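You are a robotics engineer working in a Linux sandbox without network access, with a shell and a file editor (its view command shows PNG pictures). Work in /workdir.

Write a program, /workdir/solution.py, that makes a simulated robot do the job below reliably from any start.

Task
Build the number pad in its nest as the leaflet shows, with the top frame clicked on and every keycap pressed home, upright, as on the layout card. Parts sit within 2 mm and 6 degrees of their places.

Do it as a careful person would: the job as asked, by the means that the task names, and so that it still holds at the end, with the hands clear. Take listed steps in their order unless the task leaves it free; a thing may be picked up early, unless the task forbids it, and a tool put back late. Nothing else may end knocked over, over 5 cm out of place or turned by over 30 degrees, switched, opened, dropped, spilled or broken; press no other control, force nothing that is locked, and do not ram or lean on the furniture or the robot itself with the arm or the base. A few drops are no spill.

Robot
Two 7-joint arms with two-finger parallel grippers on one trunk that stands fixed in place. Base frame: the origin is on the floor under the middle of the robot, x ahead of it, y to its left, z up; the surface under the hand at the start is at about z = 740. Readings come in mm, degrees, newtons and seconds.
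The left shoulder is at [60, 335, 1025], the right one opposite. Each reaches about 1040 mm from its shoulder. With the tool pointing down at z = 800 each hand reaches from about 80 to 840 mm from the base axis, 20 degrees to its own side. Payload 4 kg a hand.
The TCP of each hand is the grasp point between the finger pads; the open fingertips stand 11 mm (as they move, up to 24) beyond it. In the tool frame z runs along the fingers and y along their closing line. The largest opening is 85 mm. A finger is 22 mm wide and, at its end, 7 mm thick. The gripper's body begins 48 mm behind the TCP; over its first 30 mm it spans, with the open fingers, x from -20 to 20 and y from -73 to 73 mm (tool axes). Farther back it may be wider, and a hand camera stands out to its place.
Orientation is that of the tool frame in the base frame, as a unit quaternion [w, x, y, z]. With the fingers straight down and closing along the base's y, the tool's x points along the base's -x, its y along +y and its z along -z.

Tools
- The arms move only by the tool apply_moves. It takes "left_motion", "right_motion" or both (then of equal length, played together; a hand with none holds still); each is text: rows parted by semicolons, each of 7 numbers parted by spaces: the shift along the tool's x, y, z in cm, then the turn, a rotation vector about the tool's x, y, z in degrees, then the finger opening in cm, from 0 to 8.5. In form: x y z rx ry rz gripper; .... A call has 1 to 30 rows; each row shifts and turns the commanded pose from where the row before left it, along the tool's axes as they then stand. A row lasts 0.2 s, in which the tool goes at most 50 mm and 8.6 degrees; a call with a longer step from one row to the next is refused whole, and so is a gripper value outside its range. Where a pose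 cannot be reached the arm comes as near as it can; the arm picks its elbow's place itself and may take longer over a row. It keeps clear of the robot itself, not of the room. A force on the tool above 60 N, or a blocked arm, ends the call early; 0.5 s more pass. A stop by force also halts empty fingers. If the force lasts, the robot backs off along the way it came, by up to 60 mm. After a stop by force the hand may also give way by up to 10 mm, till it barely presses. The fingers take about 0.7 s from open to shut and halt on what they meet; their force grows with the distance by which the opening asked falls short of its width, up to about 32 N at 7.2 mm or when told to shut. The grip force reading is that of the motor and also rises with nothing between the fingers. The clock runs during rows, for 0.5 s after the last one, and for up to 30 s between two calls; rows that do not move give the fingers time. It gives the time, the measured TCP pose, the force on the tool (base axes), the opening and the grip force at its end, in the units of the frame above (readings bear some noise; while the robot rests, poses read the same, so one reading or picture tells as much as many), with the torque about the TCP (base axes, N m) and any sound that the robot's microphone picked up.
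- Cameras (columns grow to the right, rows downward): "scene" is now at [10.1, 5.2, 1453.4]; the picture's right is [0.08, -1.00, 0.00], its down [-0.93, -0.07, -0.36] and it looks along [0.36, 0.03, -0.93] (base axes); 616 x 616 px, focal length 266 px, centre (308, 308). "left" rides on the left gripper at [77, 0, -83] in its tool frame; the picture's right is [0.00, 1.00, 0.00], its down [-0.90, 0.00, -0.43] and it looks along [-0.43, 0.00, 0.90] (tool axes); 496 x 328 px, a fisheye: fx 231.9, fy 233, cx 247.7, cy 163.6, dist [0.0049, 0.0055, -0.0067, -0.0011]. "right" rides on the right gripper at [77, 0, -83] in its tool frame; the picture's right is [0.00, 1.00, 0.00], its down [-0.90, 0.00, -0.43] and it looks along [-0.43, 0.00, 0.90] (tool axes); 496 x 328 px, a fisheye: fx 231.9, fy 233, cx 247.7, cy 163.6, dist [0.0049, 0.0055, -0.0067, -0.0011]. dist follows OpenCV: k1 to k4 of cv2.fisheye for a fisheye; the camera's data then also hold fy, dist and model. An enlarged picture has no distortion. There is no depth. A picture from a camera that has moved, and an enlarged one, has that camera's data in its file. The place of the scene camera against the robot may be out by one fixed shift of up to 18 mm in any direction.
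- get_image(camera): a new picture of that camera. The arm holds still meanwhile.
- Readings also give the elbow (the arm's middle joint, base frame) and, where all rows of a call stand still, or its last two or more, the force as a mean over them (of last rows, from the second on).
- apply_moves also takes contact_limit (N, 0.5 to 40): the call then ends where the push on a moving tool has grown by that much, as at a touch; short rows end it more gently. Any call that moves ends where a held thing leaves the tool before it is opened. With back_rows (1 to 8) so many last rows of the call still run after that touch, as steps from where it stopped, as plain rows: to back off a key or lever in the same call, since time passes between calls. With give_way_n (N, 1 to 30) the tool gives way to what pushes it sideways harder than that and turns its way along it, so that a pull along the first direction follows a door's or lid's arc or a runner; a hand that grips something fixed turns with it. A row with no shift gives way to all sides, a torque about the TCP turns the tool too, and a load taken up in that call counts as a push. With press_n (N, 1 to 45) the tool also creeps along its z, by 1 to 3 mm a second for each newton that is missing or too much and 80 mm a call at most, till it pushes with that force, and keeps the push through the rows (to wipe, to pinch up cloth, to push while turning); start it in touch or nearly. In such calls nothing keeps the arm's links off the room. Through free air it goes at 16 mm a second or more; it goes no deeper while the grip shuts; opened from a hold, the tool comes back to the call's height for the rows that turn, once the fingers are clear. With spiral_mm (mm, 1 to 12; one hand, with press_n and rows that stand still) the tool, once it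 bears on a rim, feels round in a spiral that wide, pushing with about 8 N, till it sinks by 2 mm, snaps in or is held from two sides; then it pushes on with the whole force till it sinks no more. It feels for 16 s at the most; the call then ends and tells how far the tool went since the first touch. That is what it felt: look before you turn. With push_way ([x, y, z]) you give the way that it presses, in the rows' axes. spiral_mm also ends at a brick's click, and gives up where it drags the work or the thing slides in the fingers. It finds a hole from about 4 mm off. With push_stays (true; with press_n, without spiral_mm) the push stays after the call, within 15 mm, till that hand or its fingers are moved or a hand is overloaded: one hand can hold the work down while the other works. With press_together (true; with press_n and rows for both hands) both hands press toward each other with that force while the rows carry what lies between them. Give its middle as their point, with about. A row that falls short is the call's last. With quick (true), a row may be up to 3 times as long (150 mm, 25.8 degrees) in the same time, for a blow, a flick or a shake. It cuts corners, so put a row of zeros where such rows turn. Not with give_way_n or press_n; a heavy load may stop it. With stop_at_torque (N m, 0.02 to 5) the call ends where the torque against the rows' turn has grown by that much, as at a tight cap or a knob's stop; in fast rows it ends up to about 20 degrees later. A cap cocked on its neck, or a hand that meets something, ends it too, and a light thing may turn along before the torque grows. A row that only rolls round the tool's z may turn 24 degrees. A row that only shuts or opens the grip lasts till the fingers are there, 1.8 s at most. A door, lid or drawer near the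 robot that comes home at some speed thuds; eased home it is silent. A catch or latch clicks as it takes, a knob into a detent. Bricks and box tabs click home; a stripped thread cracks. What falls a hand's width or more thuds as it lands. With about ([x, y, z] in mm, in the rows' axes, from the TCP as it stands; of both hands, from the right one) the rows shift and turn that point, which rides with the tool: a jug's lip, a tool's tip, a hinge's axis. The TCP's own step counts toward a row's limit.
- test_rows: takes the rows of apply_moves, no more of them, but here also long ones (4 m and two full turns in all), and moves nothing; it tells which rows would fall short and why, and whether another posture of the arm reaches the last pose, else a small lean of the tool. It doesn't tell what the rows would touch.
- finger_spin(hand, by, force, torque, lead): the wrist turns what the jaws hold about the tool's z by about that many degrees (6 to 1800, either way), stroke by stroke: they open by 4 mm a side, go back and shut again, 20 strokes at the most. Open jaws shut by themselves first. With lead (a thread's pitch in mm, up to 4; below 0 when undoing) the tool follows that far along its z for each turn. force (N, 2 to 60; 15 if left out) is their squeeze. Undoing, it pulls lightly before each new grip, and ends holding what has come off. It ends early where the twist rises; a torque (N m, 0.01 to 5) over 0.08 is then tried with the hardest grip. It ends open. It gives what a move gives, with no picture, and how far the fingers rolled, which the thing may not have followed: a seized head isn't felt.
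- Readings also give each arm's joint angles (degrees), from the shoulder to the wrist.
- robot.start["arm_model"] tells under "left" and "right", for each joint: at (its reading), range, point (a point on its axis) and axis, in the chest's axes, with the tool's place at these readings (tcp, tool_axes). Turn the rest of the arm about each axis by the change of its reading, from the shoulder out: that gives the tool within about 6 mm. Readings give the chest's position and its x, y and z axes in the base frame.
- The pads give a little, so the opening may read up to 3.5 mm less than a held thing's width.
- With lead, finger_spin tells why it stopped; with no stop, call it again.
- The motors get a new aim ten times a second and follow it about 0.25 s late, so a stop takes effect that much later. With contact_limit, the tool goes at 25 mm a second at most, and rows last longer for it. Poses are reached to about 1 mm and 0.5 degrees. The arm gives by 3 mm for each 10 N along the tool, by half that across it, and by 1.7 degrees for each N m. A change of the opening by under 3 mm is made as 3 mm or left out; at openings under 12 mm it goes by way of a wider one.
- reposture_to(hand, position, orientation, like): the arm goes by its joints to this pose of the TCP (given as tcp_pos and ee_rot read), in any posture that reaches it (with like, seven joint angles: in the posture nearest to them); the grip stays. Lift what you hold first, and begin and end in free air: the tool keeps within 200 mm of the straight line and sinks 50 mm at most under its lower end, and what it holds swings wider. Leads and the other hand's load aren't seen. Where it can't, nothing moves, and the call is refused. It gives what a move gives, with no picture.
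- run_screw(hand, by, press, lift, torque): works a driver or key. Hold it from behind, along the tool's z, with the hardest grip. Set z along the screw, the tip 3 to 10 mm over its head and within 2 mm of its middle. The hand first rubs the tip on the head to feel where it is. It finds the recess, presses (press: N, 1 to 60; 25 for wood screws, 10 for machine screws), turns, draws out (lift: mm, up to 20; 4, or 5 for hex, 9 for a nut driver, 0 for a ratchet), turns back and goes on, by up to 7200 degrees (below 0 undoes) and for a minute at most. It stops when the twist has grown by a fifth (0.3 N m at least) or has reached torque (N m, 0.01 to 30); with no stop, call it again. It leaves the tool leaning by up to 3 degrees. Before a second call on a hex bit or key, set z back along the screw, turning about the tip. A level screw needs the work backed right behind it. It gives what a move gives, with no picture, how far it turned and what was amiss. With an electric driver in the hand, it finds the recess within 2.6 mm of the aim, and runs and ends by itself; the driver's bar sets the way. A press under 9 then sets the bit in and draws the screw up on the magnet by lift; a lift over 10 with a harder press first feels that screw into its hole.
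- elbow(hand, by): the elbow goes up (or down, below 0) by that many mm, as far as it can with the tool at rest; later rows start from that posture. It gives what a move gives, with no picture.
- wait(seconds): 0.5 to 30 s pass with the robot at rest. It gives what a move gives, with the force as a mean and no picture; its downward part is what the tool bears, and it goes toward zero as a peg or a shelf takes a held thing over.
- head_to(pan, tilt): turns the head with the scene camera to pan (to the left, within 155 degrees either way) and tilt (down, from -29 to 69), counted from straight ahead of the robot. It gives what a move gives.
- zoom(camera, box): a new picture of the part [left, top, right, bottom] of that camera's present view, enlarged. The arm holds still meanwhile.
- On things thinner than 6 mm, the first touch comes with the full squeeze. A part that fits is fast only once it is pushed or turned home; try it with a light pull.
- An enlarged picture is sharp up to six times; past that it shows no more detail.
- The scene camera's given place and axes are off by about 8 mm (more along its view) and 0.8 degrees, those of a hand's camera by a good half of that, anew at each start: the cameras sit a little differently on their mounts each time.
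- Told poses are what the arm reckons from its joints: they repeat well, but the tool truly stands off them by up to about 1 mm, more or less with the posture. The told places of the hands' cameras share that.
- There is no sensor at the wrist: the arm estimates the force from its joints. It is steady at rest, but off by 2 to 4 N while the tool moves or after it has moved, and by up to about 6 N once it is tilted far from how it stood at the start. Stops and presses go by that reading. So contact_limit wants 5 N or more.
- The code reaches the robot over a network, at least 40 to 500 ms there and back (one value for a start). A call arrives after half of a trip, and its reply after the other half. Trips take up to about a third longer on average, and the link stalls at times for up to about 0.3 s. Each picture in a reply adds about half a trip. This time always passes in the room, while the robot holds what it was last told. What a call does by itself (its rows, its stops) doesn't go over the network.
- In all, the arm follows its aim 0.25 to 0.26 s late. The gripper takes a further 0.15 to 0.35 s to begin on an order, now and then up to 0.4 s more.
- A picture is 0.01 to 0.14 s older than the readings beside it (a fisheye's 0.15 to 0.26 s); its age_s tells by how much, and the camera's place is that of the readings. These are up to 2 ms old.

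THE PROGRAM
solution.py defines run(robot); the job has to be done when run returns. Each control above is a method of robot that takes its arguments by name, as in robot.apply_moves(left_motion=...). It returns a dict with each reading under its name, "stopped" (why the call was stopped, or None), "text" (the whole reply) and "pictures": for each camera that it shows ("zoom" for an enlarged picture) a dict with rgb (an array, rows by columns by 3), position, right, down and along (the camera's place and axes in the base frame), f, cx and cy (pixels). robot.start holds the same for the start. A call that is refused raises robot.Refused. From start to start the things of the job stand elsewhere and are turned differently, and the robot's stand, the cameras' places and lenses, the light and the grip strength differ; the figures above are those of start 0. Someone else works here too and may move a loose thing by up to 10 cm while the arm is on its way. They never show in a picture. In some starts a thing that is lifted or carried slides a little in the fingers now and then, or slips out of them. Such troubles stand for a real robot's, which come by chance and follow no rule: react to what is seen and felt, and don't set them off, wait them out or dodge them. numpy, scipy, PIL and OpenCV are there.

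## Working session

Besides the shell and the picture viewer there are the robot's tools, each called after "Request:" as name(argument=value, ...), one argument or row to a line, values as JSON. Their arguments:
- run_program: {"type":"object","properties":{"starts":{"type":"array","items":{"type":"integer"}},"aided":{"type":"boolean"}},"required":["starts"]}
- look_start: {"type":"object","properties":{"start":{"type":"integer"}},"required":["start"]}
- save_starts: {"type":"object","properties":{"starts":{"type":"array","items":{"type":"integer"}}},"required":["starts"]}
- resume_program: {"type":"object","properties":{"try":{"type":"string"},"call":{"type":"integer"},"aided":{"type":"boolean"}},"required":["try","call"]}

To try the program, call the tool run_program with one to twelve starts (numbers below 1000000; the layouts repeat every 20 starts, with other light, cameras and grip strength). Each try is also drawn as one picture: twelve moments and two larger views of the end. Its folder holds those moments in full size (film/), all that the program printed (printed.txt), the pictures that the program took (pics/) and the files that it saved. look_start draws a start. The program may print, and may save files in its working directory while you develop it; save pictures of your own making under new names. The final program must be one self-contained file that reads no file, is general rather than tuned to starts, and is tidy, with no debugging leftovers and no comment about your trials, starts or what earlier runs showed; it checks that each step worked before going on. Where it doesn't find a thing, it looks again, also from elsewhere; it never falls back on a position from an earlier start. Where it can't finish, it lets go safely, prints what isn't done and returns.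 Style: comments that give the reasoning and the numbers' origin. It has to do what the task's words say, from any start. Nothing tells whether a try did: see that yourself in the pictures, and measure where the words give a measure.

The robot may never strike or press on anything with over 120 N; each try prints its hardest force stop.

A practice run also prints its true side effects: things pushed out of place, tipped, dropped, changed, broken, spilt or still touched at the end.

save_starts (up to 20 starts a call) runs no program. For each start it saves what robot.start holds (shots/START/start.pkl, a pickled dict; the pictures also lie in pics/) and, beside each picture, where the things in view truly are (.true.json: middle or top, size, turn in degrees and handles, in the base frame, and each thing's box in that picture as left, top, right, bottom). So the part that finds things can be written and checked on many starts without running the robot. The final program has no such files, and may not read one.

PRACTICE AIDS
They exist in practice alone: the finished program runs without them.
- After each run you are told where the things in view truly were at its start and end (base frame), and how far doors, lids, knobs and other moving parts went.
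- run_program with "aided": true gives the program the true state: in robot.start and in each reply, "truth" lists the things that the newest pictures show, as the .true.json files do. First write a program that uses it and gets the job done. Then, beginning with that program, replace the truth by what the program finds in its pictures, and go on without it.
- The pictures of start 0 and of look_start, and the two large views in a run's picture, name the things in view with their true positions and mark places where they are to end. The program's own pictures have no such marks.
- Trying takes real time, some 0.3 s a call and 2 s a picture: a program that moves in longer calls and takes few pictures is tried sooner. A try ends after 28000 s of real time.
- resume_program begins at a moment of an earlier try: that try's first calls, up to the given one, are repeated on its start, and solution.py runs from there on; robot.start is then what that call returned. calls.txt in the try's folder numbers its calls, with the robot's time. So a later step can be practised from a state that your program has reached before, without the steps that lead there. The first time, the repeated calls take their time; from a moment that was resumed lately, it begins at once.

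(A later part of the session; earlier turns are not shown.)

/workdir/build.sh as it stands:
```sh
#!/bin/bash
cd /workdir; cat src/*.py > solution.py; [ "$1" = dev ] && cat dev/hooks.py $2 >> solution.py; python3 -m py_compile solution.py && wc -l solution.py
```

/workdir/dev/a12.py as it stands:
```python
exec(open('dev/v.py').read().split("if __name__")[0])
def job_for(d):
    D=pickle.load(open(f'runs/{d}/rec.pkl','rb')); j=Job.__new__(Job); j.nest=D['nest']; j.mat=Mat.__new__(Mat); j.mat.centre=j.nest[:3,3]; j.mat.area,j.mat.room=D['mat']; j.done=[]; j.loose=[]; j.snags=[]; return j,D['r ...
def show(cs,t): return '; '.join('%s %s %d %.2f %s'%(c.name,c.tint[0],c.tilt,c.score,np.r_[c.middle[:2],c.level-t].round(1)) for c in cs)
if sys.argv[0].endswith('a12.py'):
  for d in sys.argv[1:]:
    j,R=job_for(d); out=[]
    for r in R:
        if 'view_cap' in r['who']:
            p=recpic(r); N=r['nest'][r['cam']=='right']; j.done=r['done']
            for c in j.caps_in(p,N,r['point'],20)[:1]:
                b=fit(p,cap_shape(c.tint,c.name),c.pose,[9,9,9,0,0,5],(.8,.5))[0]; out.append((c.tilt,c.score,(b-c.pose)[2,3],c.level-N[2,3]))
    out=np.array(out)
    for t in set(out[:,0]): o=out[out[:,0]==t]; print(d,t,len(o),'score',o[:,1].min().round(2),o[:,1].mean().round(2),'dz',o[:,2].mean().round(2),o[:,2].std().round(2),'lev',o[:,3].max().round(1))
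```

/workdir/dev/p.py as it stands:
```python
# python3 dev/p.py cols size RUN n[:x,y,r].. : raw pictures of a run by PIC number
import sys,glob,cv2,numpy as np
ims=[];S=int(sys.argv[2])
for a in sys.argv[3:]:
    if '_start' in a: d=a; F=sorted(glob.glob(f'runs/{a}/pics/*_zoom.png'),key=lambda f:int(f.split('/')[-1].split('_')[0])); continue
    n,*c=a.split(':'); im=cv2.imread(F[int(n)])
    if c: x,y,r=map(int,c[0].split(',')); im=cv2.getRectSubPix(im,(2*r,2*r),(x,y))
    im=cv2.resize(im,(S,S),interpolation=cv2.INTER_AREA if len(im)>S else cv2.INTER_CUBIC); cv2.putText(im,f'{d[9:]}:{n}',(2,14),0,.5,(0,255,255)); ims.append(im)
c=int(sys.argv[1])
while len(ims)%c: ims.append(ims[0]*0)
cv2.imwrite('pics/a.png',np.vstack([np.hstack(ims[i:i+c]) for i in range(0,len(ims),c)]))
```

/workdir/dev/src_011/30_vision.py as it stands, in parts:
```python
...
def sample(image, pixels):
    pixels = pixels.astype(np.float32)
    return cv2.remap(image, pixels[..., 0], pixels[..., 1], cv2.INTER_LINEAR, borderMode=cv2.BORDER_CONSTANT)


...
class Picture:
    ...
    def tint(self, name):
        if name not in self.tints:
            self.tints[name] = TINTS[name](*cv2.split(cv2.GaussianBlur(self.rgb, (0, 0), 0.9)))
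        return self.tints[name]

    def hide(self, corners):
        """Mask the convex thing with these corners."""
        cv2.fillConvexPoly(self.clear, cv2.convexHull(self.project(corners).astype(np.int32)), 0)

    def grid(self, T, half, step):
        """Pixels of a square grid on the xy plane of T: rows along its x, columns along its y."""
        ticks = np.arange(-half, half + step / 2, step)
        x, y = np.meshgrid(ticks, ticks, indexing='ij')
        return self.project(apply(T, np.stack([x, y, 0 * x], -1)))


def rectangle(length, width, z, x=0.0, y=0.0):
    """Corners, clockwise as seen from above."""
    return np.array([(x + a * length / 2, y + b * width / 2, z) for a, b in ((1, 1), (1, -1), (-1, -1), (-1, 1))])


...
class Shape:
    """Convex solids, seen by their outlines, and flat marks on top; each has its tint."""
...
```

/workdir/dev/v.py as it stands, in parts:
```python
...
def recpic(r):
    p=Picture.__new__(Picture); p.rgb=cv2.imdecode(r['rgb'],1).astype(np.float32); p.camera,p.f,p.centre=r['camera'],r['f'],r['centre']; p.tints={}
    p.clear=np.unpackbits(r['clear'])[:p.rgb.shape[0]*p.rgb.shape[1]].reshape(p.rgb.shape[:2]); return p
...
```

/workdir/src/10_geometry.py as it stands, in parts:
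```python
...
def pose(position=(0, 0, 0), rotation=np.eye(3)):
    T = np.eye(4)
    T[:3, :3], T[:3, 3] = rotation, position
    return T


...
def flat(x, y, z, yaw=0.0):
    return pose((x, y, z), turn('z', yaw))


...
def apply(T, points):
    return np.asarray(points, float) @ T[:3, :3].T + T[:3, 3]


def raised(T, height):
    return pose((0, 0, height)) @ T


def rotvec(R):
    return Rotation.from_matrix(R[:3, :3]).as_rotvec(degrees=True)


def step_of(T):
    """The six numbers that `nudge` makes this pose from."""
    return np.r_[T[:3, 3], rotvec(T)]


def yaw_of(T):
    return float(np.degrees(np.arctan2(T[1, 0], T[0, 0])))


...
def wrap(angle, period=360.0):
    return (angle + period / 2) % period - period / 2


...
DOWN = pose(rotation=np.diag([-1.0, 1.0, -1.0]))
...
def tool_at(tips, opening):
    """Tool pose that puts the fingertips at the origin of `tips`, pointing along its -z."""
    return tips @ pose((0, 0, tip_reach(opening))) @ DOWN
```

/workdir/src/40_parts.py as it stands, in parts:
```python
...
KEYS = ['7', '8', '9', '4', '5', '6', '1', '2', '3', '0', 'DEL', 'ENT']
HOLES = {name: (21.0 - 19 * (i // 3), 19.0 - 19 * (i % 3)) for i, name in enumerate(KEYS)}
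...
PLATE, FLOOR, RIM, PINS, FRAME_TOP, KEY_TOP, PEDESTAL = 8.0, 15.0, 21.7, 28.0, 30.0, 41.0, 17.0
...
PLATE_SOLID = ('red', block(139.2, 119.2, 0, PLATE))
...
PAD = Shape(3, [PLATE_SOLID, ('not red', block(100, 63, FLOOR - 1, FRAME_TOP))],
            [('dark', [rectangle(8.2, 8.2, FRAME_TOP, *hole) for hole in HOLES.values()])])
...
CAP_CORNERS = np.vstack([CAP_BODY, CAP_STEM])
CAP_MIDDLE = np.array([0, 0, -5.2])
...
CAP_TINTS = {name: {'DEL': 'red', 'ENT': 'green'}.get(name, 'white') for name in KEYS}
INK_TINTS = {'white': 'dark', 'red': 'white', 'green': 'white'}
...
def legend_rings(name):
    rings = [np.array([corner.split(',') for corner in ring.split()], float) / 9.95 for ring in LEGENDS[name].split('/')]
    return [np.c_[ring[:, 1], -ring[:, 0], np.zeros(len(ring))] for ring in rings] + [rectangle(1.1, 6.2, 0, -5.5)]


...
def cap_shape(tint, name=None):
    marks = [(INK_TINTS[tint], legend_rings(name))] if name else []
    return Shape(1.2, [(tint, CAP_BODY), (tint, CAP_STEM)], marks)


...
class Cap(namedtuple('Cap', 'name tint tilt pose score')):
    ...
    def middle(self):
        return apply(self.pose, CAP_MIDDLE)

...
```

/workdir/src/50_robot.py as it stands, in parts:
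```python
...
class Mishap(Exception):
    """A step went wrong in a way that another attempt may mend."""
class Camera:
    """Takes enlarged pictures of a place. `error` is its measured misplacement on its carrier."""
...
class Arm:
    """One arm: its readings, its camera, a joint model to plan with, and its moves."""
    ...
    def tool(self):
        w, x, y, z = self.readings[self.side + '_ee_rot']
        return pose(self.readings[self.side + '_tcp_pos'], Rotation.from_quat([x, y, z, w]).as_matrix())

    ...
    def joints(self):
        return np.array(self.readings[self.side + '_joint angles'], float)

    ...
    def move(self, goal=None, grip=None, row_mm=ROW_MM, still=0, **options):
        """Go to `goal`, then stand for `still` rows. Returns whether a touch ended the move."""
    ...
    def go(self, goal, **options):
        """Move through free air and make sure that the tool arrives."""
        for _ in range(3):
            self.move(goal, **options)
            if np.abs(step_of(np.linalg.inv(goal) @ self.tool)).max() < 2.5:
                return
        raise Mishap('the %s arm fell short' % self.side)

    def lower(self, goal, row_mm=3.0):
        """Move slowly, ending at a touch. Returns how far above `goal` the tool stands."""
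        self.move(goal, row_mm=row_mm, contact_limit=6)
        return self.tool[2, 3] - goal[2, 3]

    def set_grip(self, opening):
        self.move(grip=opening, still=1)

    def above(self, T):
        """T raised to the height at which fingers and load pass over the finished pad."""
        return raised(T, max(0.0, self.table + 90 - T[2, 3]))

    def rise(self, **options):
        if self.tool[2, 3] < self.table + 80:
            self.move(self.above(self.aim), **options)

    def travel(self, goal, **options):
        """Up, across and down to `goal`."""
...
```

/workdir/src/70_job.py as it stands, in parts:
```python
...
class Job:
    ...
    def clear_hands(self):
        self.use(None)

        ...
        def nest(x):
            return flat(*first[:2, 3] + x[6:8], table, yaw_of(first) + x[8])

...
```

View /workdir/pics/a.png

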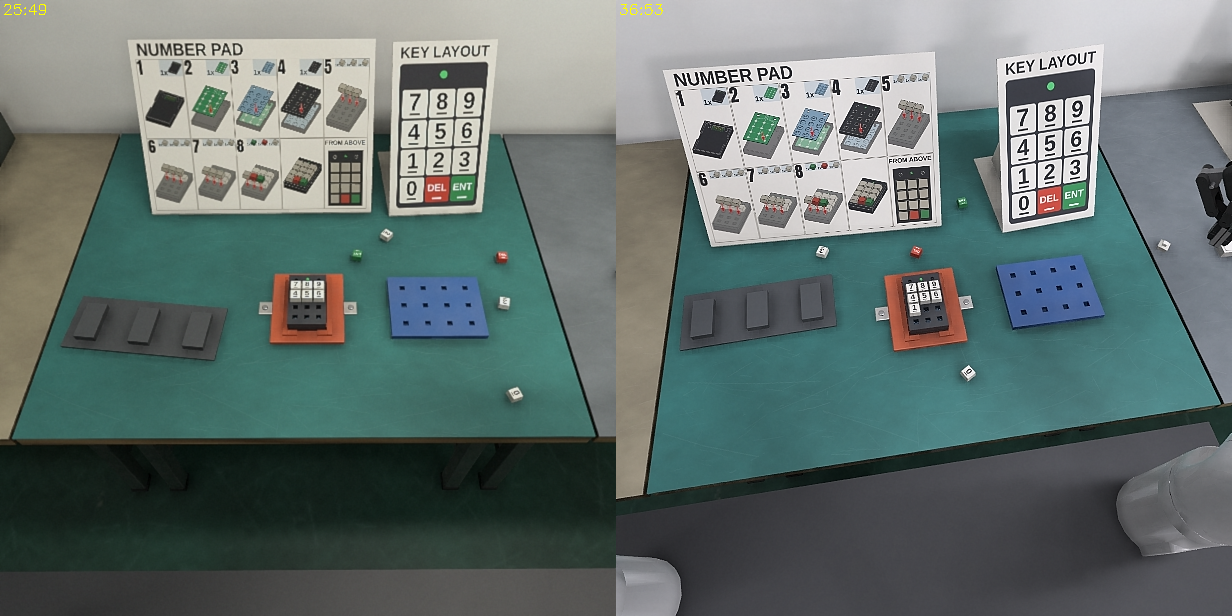

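```bash
cd /workdir
cat > dev/hooks.py <<'E'


# ---- development only
import pickle, traceback, sys, time as _time
_log=open('log.txt','w'); _recf=open('rec.pkl','wb'); _state={'t':0,'n':0,'limit':1500}
def L(*a): _log.write('%6.1f '%_state['t']+' '.join(str(x) for x in a)+'\n'); _log.flush()
def REC(**k): pickle.dump(k,_recf); _recf.flush()
np.set_printoptions(precision=2,suppress=True,linewidth=200)
def _who(n=2):
    f=sys._getframe(n); names=[]
    while f and len(names)<3:
        if f.f_code.co_name not in('w','look','<listcomp>','<genexpr>','attempt','build','run','<module>'): names.append(f.f_code.co_name)
        f=f.f_back
    return '<'.join(names)
_print=print
def print(*a):
    L('PRINT',*a); _state['p']=_state.get('p',0)+1
    if _state['p']<9 or str(a[0])[:3] in('Not','The','Sto','Tra'): _print(re.sub(r'; the comm.*|stopped in row \d+ ','',' '.join(map(str,a))))
def _hook():
    global fit
    mv=Arm.move
    def w(self,goal=None,grip=None,**k):
        who=_who(); h=len(self.heard)
        if _state['t']>_state['limit']: raise RuntimeError('dev time limit')
        try: return mv(self,goal,grip,**k)
        finally:
            _state['t']=self.readings['t']; T=self.tool
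            L(' ',self.side[0],who,T[:3,3],'yaw %.0f'%yaw_of(T@DOWN),'' if goal is None else 'err %s'%(T-goal)[:3,3],'open %.1f/%.0fN'%(self.opening,self.readings[self.side+'_finger_force']),'F',np.array(self.readings[self.side+'_contact_force']).round(),'q',self.joints.round().astype(int),(self.readings['stopped'] or '').replace('the force on the tool changed by as much as was asked','TOUCH'),self.heard[h:])
    Arm.move=w
    lk=Camera.look
    def w(self,point,radius,carrier=np.eye(4)):
        p=lk(self,point,radius,carrier); p.n=_state['n']; _state['n']+=1; j=_state['job']
        REC(n=p.n,who=_who(),cam=self.name,camera=p.camera,f=p.f,centre=p.centre,tool=carrier,point=point,t=_state['t'],done=list(j.done),nest=[a.nest for a in j.arms],opening=[a.opening for a in j.arms]); L('PIC',p.n,self.name,_who()); return p
    Camera.look=w
    ft=fit
    def w(picture,shape,T,doubt,reaches=(2.0,1.0,.6),prior=None,axes=np.eye(3)):
        R,a=ft(picture,shape,T,doubt,reaches,prior,axes); who=_who()
        if not who.startswith('identify'):
            P=T if prior is None else prior
            L('FIT',who.split('<')[0],'%.2f'%a,step_of(R),'d',np.r_[(R-P)[:3,3]@axes,rotvec(R[:3,:3]@P[:3,:3].T)@axes]); REC(n=picture.n,fit=(shape.spacing,shape.solids,shape.marks,R,P,a),clear=np.packbits(picture.clear))
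        return R,a
    fit=w
    ci=Job.caps_in
    def w(self,picture,nest,*a,**k):
        t=_time.process_time(); r=ci(self,picture,nest,*a,**k); L('CAPS %.1fs'%(_time.process_time()-t),'; '.join('%s %s %s %.2f %s'%(c.name,c.tint[0],c.tilt,c.score,np.r_[c.middle[:2],c.level-nest[2,3]].round(1)) for c in r))
        for c in r: s=cap_shape(c.tint,c.name); REC(n=picture.n,fit=(s.spacing,s.solids,s.marks,c.pose,c.pose,c.score),clear=np.packbits(picture.clear))
        return r
    Job.caps_in=w
    for nm in('lay','fit_key','in_holes','press','insert','calibrate'):
        def mk(f,nm):
            def w(self,*a,**k):
                if nm in('lay','fit_key'): L('==',nm,getattr(a[0],'name',a[0]))
                r=f(self,*a,**k); L('RET',nm,r,step_of(a[0].camera.error) if nm=='calibrate' else ''); return r
            return w
        setattr(Job,nm,mk(getattr(Job,nm),nm))
    ini=Job.__init__
    def w(self,robot): ini(self,robot); _state['job']=self
    Job.__init__=w
_hook(); _run=run
def run(robot):
    t0=_time.process_time()
    try: _run(robot)
    except Exception: print(traceback.format_exc()[-700:])
    finally: L('cpu',_time.process_time()-t0)
E
cat > dev/e6.py <<'E'
def _run(robot):
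    job=Job(robot); job.clear_hands(); arm=job.arms[1]; rng=np.random.default_rng(1)
    def truth(): return {t['name']:t for t in robot.get_image(camera='scene')['truth'] if t['name'].endswith('keycap')}
    tr=truth(); n=0; slips=0
    while n<22 and slips<6:
        P={k:np.array(t['centre'],float) for k,t in tr.items()}
        ok=[k for k,t in tr.items() if t['tilt']<3 and abs(P[k][2]-749)<1.5 and P[k][0]<560 and P[k][1]<60 and min(np.linalg.norm(P[k]-P[o]) for o in P if o!=k)>38]
        if not ok: break
        k=ok[0]; c=P[k]; yaw=wrap(tr[k]['yaw']+45,90)-45; g=tool_at(flat(c[0],c[1],753.3,yaw),16); light=n%2==0; n+=1
        try:
            arm.travel(raised(g,16),grip=30); arm.lower(g,row_mm=4); arm.set_grip(0); w=arm.opening
            if light: arm.set_grip(w-1.7)
            arm.rise(row_mm=15); o=arm.above(flat(420,-130,0,yaw-60)@pose((0,0,g[2,3]))@DOWN)
            for goal in (o,raised(o,-8),arm.above(g)):
                if arm.opening<w-1.1: raise Mishap('opening')
                arm.go(goal)
            if arm.opening<w-1.1: raise Mishap('opening')
            arm.go(raised(g,8)); arm.lower(raised(g,.2),row_mm=2); arm.set_grip(30); arm.rise(); L('CYCLE ok',light)
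            if n%4==0: job.clear_hands(); tr=truth()
        except Mishap as m:
            at=arm.tool[:3,3]; slips+=1; arm.move(still=5); job.clear_hands(); tr=truth(); t=tr.get(k)
            _print('n',n,'light' if light else 'hard','from',c[:2],'hand',at.round(),'->',t and (t['centre'],t['tilt']),str(m)[:16])
    _print('cycles',n)
E
./build.sh dev dev/e6.py
```

```text
1452 solution.py
```

Request:
run_program(
  starts=[35,25,36,39],
  aided=true,
)

```text
start 35: the program ran to its end; ended at 304 s after 195 calls; force stops 0; side effects: none; picture: runs/013_start35/film.png
truly, at the start (base frame, mm): green membrane middle [426.0, 238.0, 757.0], turned -115.0 degrees; blue dome sheet middle [388.0, 158.0, 759.0], turned -115.0 degrees; top frame middle [463.0, 318.0, 761.0], turned -115.0 degrees; seven keycap middle [502.0, -162.0, 749.0], turned -122.0 degrees; eight keycap middle [271.0, -243.0, 749.0], turned -178.0 degrees; nine keycap middle [518.0, -364.0, 749.0], turned -50.0 degrees; four keycap middle [497.0, -59.0, 748.0], turned 166.0 degrees; five keycap middle [277.0, -320.0, 749.0], turned 39.0 degrees; six keycap middle [220.0, 96.0, 749.0], turned -161.0 degrees; one keycap middle [547.0, 31.0, 749.0], turned 108.0 degrees; two keycap middle [235.0, -127.0, 749.0], turned -156.0 degrees; three keycap middle [474.0, 62.0, 749.0], turned -116.0 degrees; zero keycap middle [517.0, -216.0, 749.0], turned 143.0 degrees; delete keycap middle [570.0, -81.0, 749.0], turned -95.0 degrees; enter keycap middle [552.0, -126.0, 749.0], turned -105.0 degrees; leaflet middle [705.0, 76.0, 873.0], turned -93.0 degrees
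truly, at the end (base frame, mm): green membrane middle [426.0, 238.0, 757.0], turned -115.0 degrees; blue dome sheet middle [388.0, 158.0, 759.0], turned -115.0 degrees; top frame middle [463.0, 318.0, 761.0], turned -115.0 degrees; seven keycap middle [494.0, -134.0, 749.0], turned 70.0 degrees; eight keycap middle [271.0, -243.0, 749.0], turned -178.0 degrees; nine keycap middle [518.0, -364.0, 749.0], turned -50.0 degrees; four keycap middle [497.0, -59.0, 748.0], turned 166.0 degrees; five keycap middle [277.0, -320.0, 749.0], turned 39.0 degrees; six keycap middle [220.0, 96.0, 749.0], turned -161.0 degrees; one keycap middle [547.0, 31.0, 749.0], turned 108.0 degrees; two keycap middle [235.0, -127.0, 749.0], turned -156.0 degrees; three keycap middle [474.0, 62.0, 749.0], turned -116.0 degrees; zero keycap middle [517.0, -216.0, 749.0], turned 143.0 degrees; delete keycap middle [570.0, -81.0, 749.0], turned -95.0 degrees; enter keycap middle [552.0, -126.0, 749.0], turned -105.0 degrees; bottom case middle [410.0, -25.0, 758.0], turned -90.0 degrees
n 2 hard from [ 502. -162.] hand [ 420. -130.  830.] -> ([419.0, -127.0, 749.0], 0) stopped in row 9
n 15 light from [ 418. -127.] hand [ 421. -130.  830.] -> ([418.0, -128.0, 749.0], 0) stopped in row 9
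n 16 hard from [ 418. -128.] hand [ 419. -130.  830.] -> ([419.0, -129.0, 749.0], 0) stopped in row 9
p
    self.move(grip=opening, still=1)
    ~~~~~~~~~^^^^^^^^^^^^^^^^^^^^^^^
  File "solution.py", line 1390, in w
    try: return mv(self,goal,grip,**k)
                ~~^^^^^^^^^^^^^^^^^^^^
  File "solution.py", line 646, in move
    self.readings = self.robot.apply_moves(**{self.side + '_motion': ';'.join(rows[first:first + 30])}, **options)
                    ~~~~~~~~~~~~~~~~~~~~~~^^^^^^^^^^^^^^^^^^^^^^^^^^^^^^^^^^^^^^^^^^^^^^^^^^^^^^^^^^^^^^^^^^^^^^^^
           ~~~~~~~~~~~~^^
Refused: -0.17 is not a number from 0 to 8.5

start 25: the program ran to its end; ended at 475 s after 258 calls; force stops 0; side effects: none; picture: runs/013_start25/film.png
truly, at the start (base frame, mm): green membrane middle [522.0, 289.0, 757.0], turned -96.0 degrees; blue dome sheet middle [513.0, 202.0, 759.0], turned -96.0 degrees; top frame middle [532.0, 377.0, 761.0], turned -96.0 degrees; seven keycap middle [660.0, 162.0, 749.0], turned -3.0 degrees; eight keycap middle [373.0, -90.0, 749.0], turned 113.0 degrees; nine keycap middle [506.0, -323.0, 749.0], turned 82.0 degrees; four keycap middle [672.0, 15.0, 749.0], turned -28.0 degrees; five keycap middle [724.0, 7.0, 749.0], turned 130.0 degrees; six keycap middle [389.0, 20.0, 749.0], turned -140.0 degrees; one keycap middle [432.0, -144.0, 749.0], turned -163.0 degrees; two keycap middle [718.0, -117.0, 749.0], turned 139.0 degrees; three keycap middle [564.0, -304.0, 749.0], turned 76.0 degrees; zero keycap middle [396.0, -286.0, 749.0], turned -161.0 degrees; delete keycap middle [665.0, -321.0, 749.0], turned -93.0 degrees; enter keycap middle [669.0, -61.0, 749.0], turned 80.0 degrees; keycap carrier middle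 [560.0, -190.0, 745.0], turned -90.0 degrees
truly, at the end (base frame, mm): green membrane middle [522.0, 289.0, 757.0], turned -96.0 degrees; blue dome sheet middle [513.0, 202.0, 759.0], turned -96.0 degrees; top frame middle [532.0, 377.0, 761.0], turned -96.0 degrees; seven keycap middle [660.0, 162.0, 749.0], turned -3.0 degrees; eight keycap middle [438.0, -75.0, 749.0], turned -124.0 degrees; nine keycap middle [474.0, -234.0, 749.0], turned 48.0 degrees; four keycap middle [672.0, 15.0, 749.0], turned -28.0 degrees; five keycap middle [724.0, 7.0, 749.0], turned 130.0 degrees; six keycap middle [397.0, -15.0, 749.0], turned -154.0 degrees; one keycap middle [432.0, -144.0, 749.0], turned -163.0 degrees; three keycap middle [564.0, -304.0, 749.0], turned 76.0 degrees; zero keycap middle [396.0, -286.0, 749.0], turned -161.0 degrees; delete keycap middle [665.0, -321.0, 749.0], turned -93.0 degrees; enter keycap middle [669.0, -61.0, 749.0], turned 80.0 degrees; bottom case middle [560.0, 25.0, 758.0], turned -90.0 degrees; keycap carrier middle [560.0, -190.0, 745.0], turned -90.0 degrees
n 2 hard from [373. -90.] hand [ 386. -101.  828.] -> ([397.0, -110.0, 749.0], 0) stopped in row 7
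n 8 hard from [ 398. -109.] hand [ 412. -123.  830.] -> ([438.0, -75.0, 749.0], 97) stopped in row 6
n 12 hard from [ 506. -323.] hand [ 498. -304.  829.] -> ([474.0, -234.0, 749.0], 97) stopped in row 8
n 15 light from [389.  20.] hand [390.  20. 830.] -> ([389.0, 20.0, 749.0], 0) stopped in row 5
n 16 hard from [389.  20.] hand [390.  16. 830.] -> ([396.0, -14.0, 749.0], 0) stopped in row 9
cycles 22

start 36: the program ran to its end; ended at 21 s after 9 calls; force stops 0; side effects: none; picture: runs/013_start36/film.png
truly, at the start (base frame, mm): green membrane middle [445.0, 198.0, 757.0], turned -88.0 degrees; blue dome sheet middle [448.0, 110.0, 759.0], turned -88.0 degrees; top frame middle [443.0, 286.0, 761.0], turned -88.0 degrees; seven keycap middle [528.0, -19.0, 749.0], turned -178.0 degrees; eight keycap middle [251.0, -272.0, 749.0], turned 156.0 degrees; nine keycap middle [369.0, 28.0, 749.0], turned -121.0 degrees; four keycap middle [253.0, -318.0, 749.0], turned 152.0 degrees; five keycap middle [473.0, -169.0, 749.0], turned 42.0 degrees; six keycap middle [297.0, -268.0, 749.0], turned -34.0 degrees; one keycap middle [385.0, -159.0, 749.0], turned 136.0 degrees; two keycap middle [374.0, -430.0, 749.0], turned -134.0 degrees; three keycap middle [543.0, 88.0, 749.0], turned 64.0 degrees; zero keycap middle [285.0, -124.0, 749.0], turned -150.0 degrees; delete keycap middle [518.0, -77.0, 749.0], turned 59.0 degrees; enter keycap middle [617.0, -180.0, 749.0], turned -84.0 degrees; leaflet middle [677.0, 74.0, 873.0], turned -92.0 degrees
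truly, at the end (base frame, mm): green membrane middle [445.0, 198.0, 757.0], turned -88.0 degrees; blue dome sheet middle [448.0, 110.0, 759.0], turned -88.0 degrees; top frame middle [443.0, 286.0, 761.0], turned -88.0 degrees; seven keycap middle [451.0, 28.0, 749.0], turned -179.0 degrees; eight keycap middle [251.0, -272.0, 749.0], turned 156.0 degrees; nine keycap middle [369.0, 28.0, 749.0], turned -121.0 degrees; four keycap middle [253.0, -318.0, 749.0], turned 152.0 degrees; five keycap middle [473.0, -169.0, 749.0], turned 42.0 degrees; six keycap middle [297.0, -268.0, 749.0], turned -34.0 degrees; one keycap middle [385.0, -159.0, 749.0], turned 136.0 degrees; two keycap middle [374.0, -430.0, 749.0], turned -134.0 degrees; three keycap middle [543.0, 88.0, 749.0], turned 64.0 degrees; zero keycap middle [285.0, -124.0, 749.0], turned -150.0 degrees; delete keycap middle [518.0, -77.0, 749.0], turned 59.0 degrees; enter keycap middle [617.0, -180.0, 749.0], turned -84.0 degrees; bottom case middle [410.0, -75.0, 758.0], turned -90.0 degrees
p
    self.move(grip=opening, still=1)
    ~~~~~~~~~^^^^^^^^^^^^^^^^^^^^^^^
  File "solution.py", line 1390, in w
    try: return mv(self,goal,grip,**k)
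                ~~^^^^^^^^^^^^^^^^^^^^
  File "solution.py", line 646, in move
    self.readings = self.robot.apply_moves(**{self.side + '_motion': ';'.join(rows[first:first + 30])}, **options)
                    ~~~~~~~~~~~~~~~~~~~~~~^^^^^^^^^^^^^^^^^^^^^^^^^^^^^^^^^^^^^^^^^^^^^^^^^^^^^^^^^^^^^^^^^^^^^^^^
           ~~~~~~~~~~~~^^
Refused: -0.17 is not a number from 0 to 8.5

start 39: the program ran to its end; ended at 310 s after 176 calls; force stops 0; side effects: np eight is still touched; picture: runs/013_start39/film.png
truly, at the start (base frame, mm): green membrane middle [323.0, 271.0, 757.0], turned -79.0 degrees; blue dome sheet middle [339.0, 184.0, 759.0], turned -79.0 degrees; top frame middle [306.0, 357.0, 761.0], turned -79.0 degrees; seven keycap middle [532.0, -338.0, 749.0], turned -52.0 degrees; eight keycap middle [286.0, -66.0, 749.0], turned -116.0 degrees; nine keycap middle [244.0, -217.0, 749.0], turned 25.0 degrees; four keycap middle [518.0, 56.0, 749.0], turned 77.0 degrees; five keycap middle [557.0, -158.0, 749.0], turned 42.0 degrees; six keycap middle [260.0, 11.0, 749.0], turned -143.0 degrees; one keycap middle [337.0, -81.0, 749.0], turned 79.0 degrees; two keycap middle [569.0, -212.0, 749.0], turned -123.0 degrees; three keycap middle [326.0, -216.0, 749.0], turned 66.0 degrees; zero keycap middle [553.0, -84.0, 749.0], turned -176.0 degrees; delete keycap middle [480.0, -59.0, 749.0], turned -47.0 degrees; enter keycap middle [472.0, 106.0, 748.0], turned -19.0 degrees; bottom case middle [410.0, 25.0, 758.0], turned -90.0 degrees
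truly, at the end (base frame, mm): green membrane middle [323.0, 271.0, 757.0], turned -79.0 degrees; blue dome sheet middle [339.0, 184.0, 759.0], turned -79.0 degrees; top frame middle [306.0, 357.0, 761.0], turned -79.0 degrees; seven keycap middle [564.0, -313.0, 749.0], turned -52.0 degrees; eight keycap middle [135.0, -134.0, 749.0], turned 147.0 degrees; nine keycap middle [244.0, -217.0, 749.0], turned 25.0 degrees; four keycap middle [518.0, 56.0, 749.0], turned 77.0 degrees; five keycap middle [557.0, -158.0, 749.0], turned 42.0 degrees; six keycap middle [260.0, 11.0, 749.0], turned -143.0 degrees; one keycap middle [337.0, -81.0, 749.0], turned 79.0 degrees; two keycap middle [569.0, -212.0, 749.0], turned -123.0 degrees; three keycap middle [326.0, -216.0, 749.0], turned 66.0 degrees; zero keycap middle [553.0, -84.0, 749.0], turned -176.0 degrees; delete keycap middle [480.0, -59.0, 749.0], turned -47.0 degrees; enter keycap middle [472.0, 106.0, 748.0], turned -19.0 degrees; yellow connector box middle [290.0, -570.0, 748.0], turned -87.0 degrees
n 1 light from [ 532. -338.] hand [ 532. -339.  827.] -> ([564.0, -313.0, 749.0], 180) stopped in row 5
n 14 hard from [287. -67.] hand [ 362. -103.  830.] -> ([135.0, -134.0, 749.0], 97) stopped in row 6
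n 15 light from [ 244. -217.] hand [ 330. -430. 1000.] -> ([244.0, -217.0, 749.0], 0) the right arm ha
n 16 hard from [ 244. -217.] hand [ 330. -430. 1000.] -> ([244.0, -217.0, 749.0], 0) the right arm ha
n 17 light from [ 244. -217.] hand [ 330. -430. 1000.] -> ([244.0, -217.0, 749.0], 0) the right arm ha
n 18 hard from [ 244. -217.] hand [ 330. -430. 1000.] -> ([244.0, -217.0, 749.0], 0) the right arm ha
cycles 18
```

```bash
cd /workdir; for s in 35 25 39; do echo "## $s"; grep -v PIC runs/013_start$s/log.txt | awk '/set_grip|rise|go|CYCLE/' | sed -E 's/.* (set_grip|rise|go)[<a-z_]* .*open ([0-9.]+\/[0-9]+)N F \[[^]]*\] q \[[^]]*\]/\2/; s/stopped in.*left the tool.*/SLIP/; s/.*CYCLE ok (.).*/|\1\n/' | tr -d '\n' | sed 's/|[TF]/&\n/g' | sed -E 's/ +/ /g' | head -9 | cut -c1-220; done
```

```text
## 35
30.0/0 16.0/40 16.0/7 16.0/7 16.0/8 16.0/7 16.0/7 16.0/7 29.6/0 29.6/0 |T
29.6/0 16.3/40 16.3/40 0.0/33 SLIP30.0/0 16.0/41 16.0/5 16.0/6 16.0/6 16.0/6 16.0/6 16.0/5 58.1 r lower<_run<_run_code [ 419.8 -126.9 777.8] yaw -3 err [0.8 0.1 0.33] open 16.0/5N F [ 0. -1. 0.] q [ -1 48 -47 112 51 44 1
29.6/0 16.3/41 16.3/41 16.3/40 16.3/41 16.0/41 16.0/42 30.0/0 30.0/0 |F
30.0/0 16.3/40 16.3/6 16.3/6 16.3/6 16.3/6 16.3/6 16.3/6 29.6/0 29.6/0 |T
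29.6/0 16.3/41 16.3/41 16.3/41 16.3/40 16.3/40 16.3/41 30.0/0 30.0/0 |F
30.0/0 16.3/41 16.3/10 16.0/5 16.0/5 16.0/5 16.0/5 16.0/5 29.6/0 29.6/0 |T
30.0/0 16.3/40 16.3/40 16.3/41 16.3/41 16.3/41 16.3/41 30.0/0 30.0/0 |F
30.0/0 16.0/41 16.0/7 16.0/7 16.0/7 16.0/7 16.0/7 16.0/7 29.6/0 29.6/0 |T
29.6/0 16.0/41 16.0/40 16.0/41 16.0/40 16.0/41 16.0/41 30.0/0 30.0/0 |F
## 25
30.4/0 16.1/34 16.1/5 16.1/6 16.1/6 16.1/5 16.1/5 16.1/5 29.7/0 29.7/0 |T
29.7/0 16.4/34 16.4/35 16.1/34 16.1/35 0.0/28 SLIP30.1/0 16.1/35 16.1/4 16.1/4 16.1/4 16.1/4 16.1/3 16.1/4 29.7/0 29.7/0 |T
29.7/0 16.1/35 16.1/35 16.1/34 16.1/35 16.1/35 16.1/36 30.1/0 30.1/0 |F
30.1/0 16.1/35 16.4/7 16.4/7 16.4/7 16.4/7 16.4/6 16.4/7 29.7/0 29.7/0 |T
29.7/0 16.4/35 16.4/34 16.4/35 16.4/34 16.4/34 16.4/35 30.1/0 30.1/0 |F
30.1/0 16.4/35 16.4/3 16.4/3 16.4/3 16.4/4 16.4/4 16.4/4 30.1/0 30.1/0 |T
30.1/0 16.1/35 16.1/34 0.0/28 SLIP30.1/0 16.1/35 16.1/6 16.1/6 16.1/6 16.1/5 16.1/6 16.1/6 29.7/0 29.7/0 |T
29.7/0 16.4/35 16.4/34 16.4/35 16.4/35 16.4/35 16.4/35 30.1/0 30.1/0 |F
30.1/0 16.4/34 16.4/4 16.4/3 16.4/4 16.4/4 16.4/4 16.4/4 30.1/0 30.1/0 |T
## 39
30.0/0 16.0/28 16.0/4 14.1/0 SLIP30.0/0 16.0/28 16.0/28 16.0/28 16.0/28 16.0/27 16.0/28 30.0/0 30.0/0 |F
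30.0/0 16.0/28 16.0/5 16.0/4 16.0/6 16.0/5 16.0/5 16.0/4 29.6/0 29.6/0 |T
29.6/0 16.0/28 16.0/28 16.0/28 16.0/28 16.0/28 16.0/28 30.0/0 30.0/0 |F
30.0/0 16.0/28 16.0/5 16.0/5 16.0/5 16.0/5 16.0/5 16.0/4 29.6/0 29.6/0 |T
29.6/0 16.0/28 16.0/28 16.0/28 16.0/28 16.0/28 16.0/28 30.0/0 30.0/0 |F
30.0/0 16.3/28 16.0/3 16.0/3 16.0/3 16.0/2 16.0/3 16.0/3 30.0/0 30.0/0 |T
30.0/0 16.0/28 16.0/28 16.0/28 16.0/28 16.0/28 16.0/28 30.0/0 30.0/0 |F
30.0/0 16.3/28 16.3/4 16.3/4 16.3/4 16.3/4 16.3/4 16.3/4 30.0/0 30.0/0 |T
30.0/0 16.0/28 16.0/28 16.0/28 16.0/28 16.0/28 16.0/28 30.0/0 30.0/0 |F
```

```bash
cd /workdir
cat > dev/a13.py <<'E'
exec(open('dev/a12.py').read().split("if sys.argv")[0])
def legs(names): return [(t,[r+(*HOLES[n],KEY_TOP) for n in names if INK_TINTS[CAP_TINTS[n]]==t for r in legend_rings(n)]) for t in {INK_TINTS[CAP_TINTS[n]] for n in names}]
for d in sys.argv[1:]:
    j,R=job_for(d); out=[]
    for r in R:
        if 'insert' in r['who'] and len(r['done'])>=5 and len(r['fits'])==2:
            p=recpic(r); N=r['nest'][r['cam']=='right']; keys=r['done'][3:]; old=r['fits'][1][3]; T=r['fits'][0][3]; name=KEYS[len(keys)]
            p.clear[4:-4,4:-4]=1; p.hide(apply(T,CAP_CORNERS*[1.15,1.15,1]))
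            for side in(-1,1): p.hide(apply(r['tool'],np.vstack([rectangle(23,8,24.5,0,side*12),rectangle(35,22,-14,0,side*19),rectangle(40,75,-48,0,side*37)])))
            A,a=fit(p,Shape(1.6,marks=legs(keys)),N,[1.5,1.5,.7,.15,.15,.4],(1.5,.8,.5))
            sh=Shape(3,[PLATE_SOLID],legs(keys)+[('dark',[rectangle(8.2,8.2,FRAME_TOP,*HOLES[k]) for k in KEYS if k not in keys])])
            B,b=fit(p,sh,N,[1.5,1.5,.7,.15,.15,.4],(1.5,.8,.5))
            h=np.array([*HOLES[name],30]); f=lambda X:(apply(X,h)-apply(N,h))@r['tool'][:3,:3]
            out.append(np.r_[f(old),f(A),a,f(B),b])
    out=np.array(out); print(d,len(out)); print(out.mean(0)); print(out.std(0))
E
python3 dev/a13.py 011_start0 011_start3 011_start7
cat > dev/a14.py <<'E'
exec(open('dev/a12.py').read().split("if sys.argv")[0])
import collections
st=collections.defaultdict(list)
for d in ('011_start0','011_start3','011_start6','011_start7'):
    j,R=job_for(d)
    for r in R:
        if 'view_cap' in r['who'] or 'survey' in r['who']:
            p=None
            for f in r['fits']:
                if f[5]>.75:
                    p=p or recpic(r); c=np.median(sample(p.rgb,p.grid(pose(apply(f[3],CAP_MIDDLE)),6,1)).reshape(-1,3),0); st[f[1][0][0],r['cam']=='scene'].append(np.r_[np.log(c[0]/c[1]),np.log(c[2]/c[1]),c[1]])
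for k,v in sorted(st.items()): print(k,len(v),np.percentile(v,[0,3,50,97,100],axis=0).T.round(2).tolist())
for d in ('011_start0','011_start3','011_start6','011_start7'):
    j,R=job_for(d); r=[r for r in R if 'map_table' in r['who']][0]; p=recpic(r)
    for nm,q in (('plate',(0,50,8)),('mat',(-100,0,0)),('tab',(8,76,3))):
        c=np.median(sample(p.rgb,p.grid(pose(apply(j.nest,q)),3,1)).reshape(-1,3),0); print(nm,np.r_[np.log(c[0]/c[1]),np.log(c[2]/c[1]),c[1]],end=' ')
    print()
E
python3 dev/a14.py
```

```text
011_start0 9
[-0.23  0.01  0.26 -0.22 -0.02  0.08  1.   -0.36  0.    0.21  0.94]
[0.45 0.2  0.25 0.23 0.26 0.17 0.   0.25 0.21 0.26 0.04]
011_start3 10
[-0.16 -0.1   0.07 -0.36 -0.14  0.06  1.   -0.46 -0.1   0.06  0.91]
[0.53 0.23 0.28 0.41 0.25 0.17 0.   0.41 0.23 0.26 0.07]
011_start7 10
[-0.13  0.06 -0.18 -0.12 -0.07  0.1   0.93 -0.22 -0.03  0.07  0.87]
[0.57 0.42 0.34 0.4  0.54 0.26 0.21 0.33 0.52 0.35 0.19]
('green', False) 4 [[-0.67, -0.67, -0.39, -0.17, -0.17], [-0.45, -0.45, -0.23, -0.09, -0.08], [144.77, 145.66, 196.1, 237.68, 237.69]]
('green', True) 39 [[-0.73, -0.73, -0.7, -0.63, -0.63], [-0.46, -0.46, -0.46, -0.4, -0.4], [154.16, 154.28, 165.16, 225.36, 228.07]]
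('red', False) 3 [[0.78, 0.78, 0.86, 0.92, 0.92], [-0.24, -0.24, -0.2, -0.13, -0.12], [64.74, 65.63, 79.53, 89.69, 90.34]]
('red', True) 42 [[0.62, 0.62, 0.79, 0.79, 0.8], [-0.17, -0.17, -0.15, -0.14, -0.14], [89.71, 89.91, 100.98, 134.69, 135.06]]
('white', False) 176 [[-0.02, -0.01, 0.02, 0.06, 0.07], [-0.15, -0.14, -0.08, -0.02, -0.0], [138.68, 149.71, 211.34, 254.6, 254.79]]
('white', True) 345 [[-0.05, -0.05, -0.02, 0.01, 0.03], [-0.11, -0.08, -0.02, 0.0, 0.01], [162.0, 162.44, 237.14, 254.5, 254.82]]
plate [ -0.01  -0.07 237.02] mat [ -0.57  -0.08 174.77] tab [ -0.58  -0.08 155.  ] 
plate [ 0.62 -0.17 76.31] mat [ -0.59  -0.05 123.56] tab [  0.4   -0.25 118.04] 
plate [  0.61  -0.32 110.05] mat [ -0.6   -0.02 125.65] tab [ -0.03  -0.01 178.  ] 
plate [  0.66  -0.32 105.86] mat [ -0.52  -0.06 124.91] tab [ -0.07  -0.06 169.54] 
```

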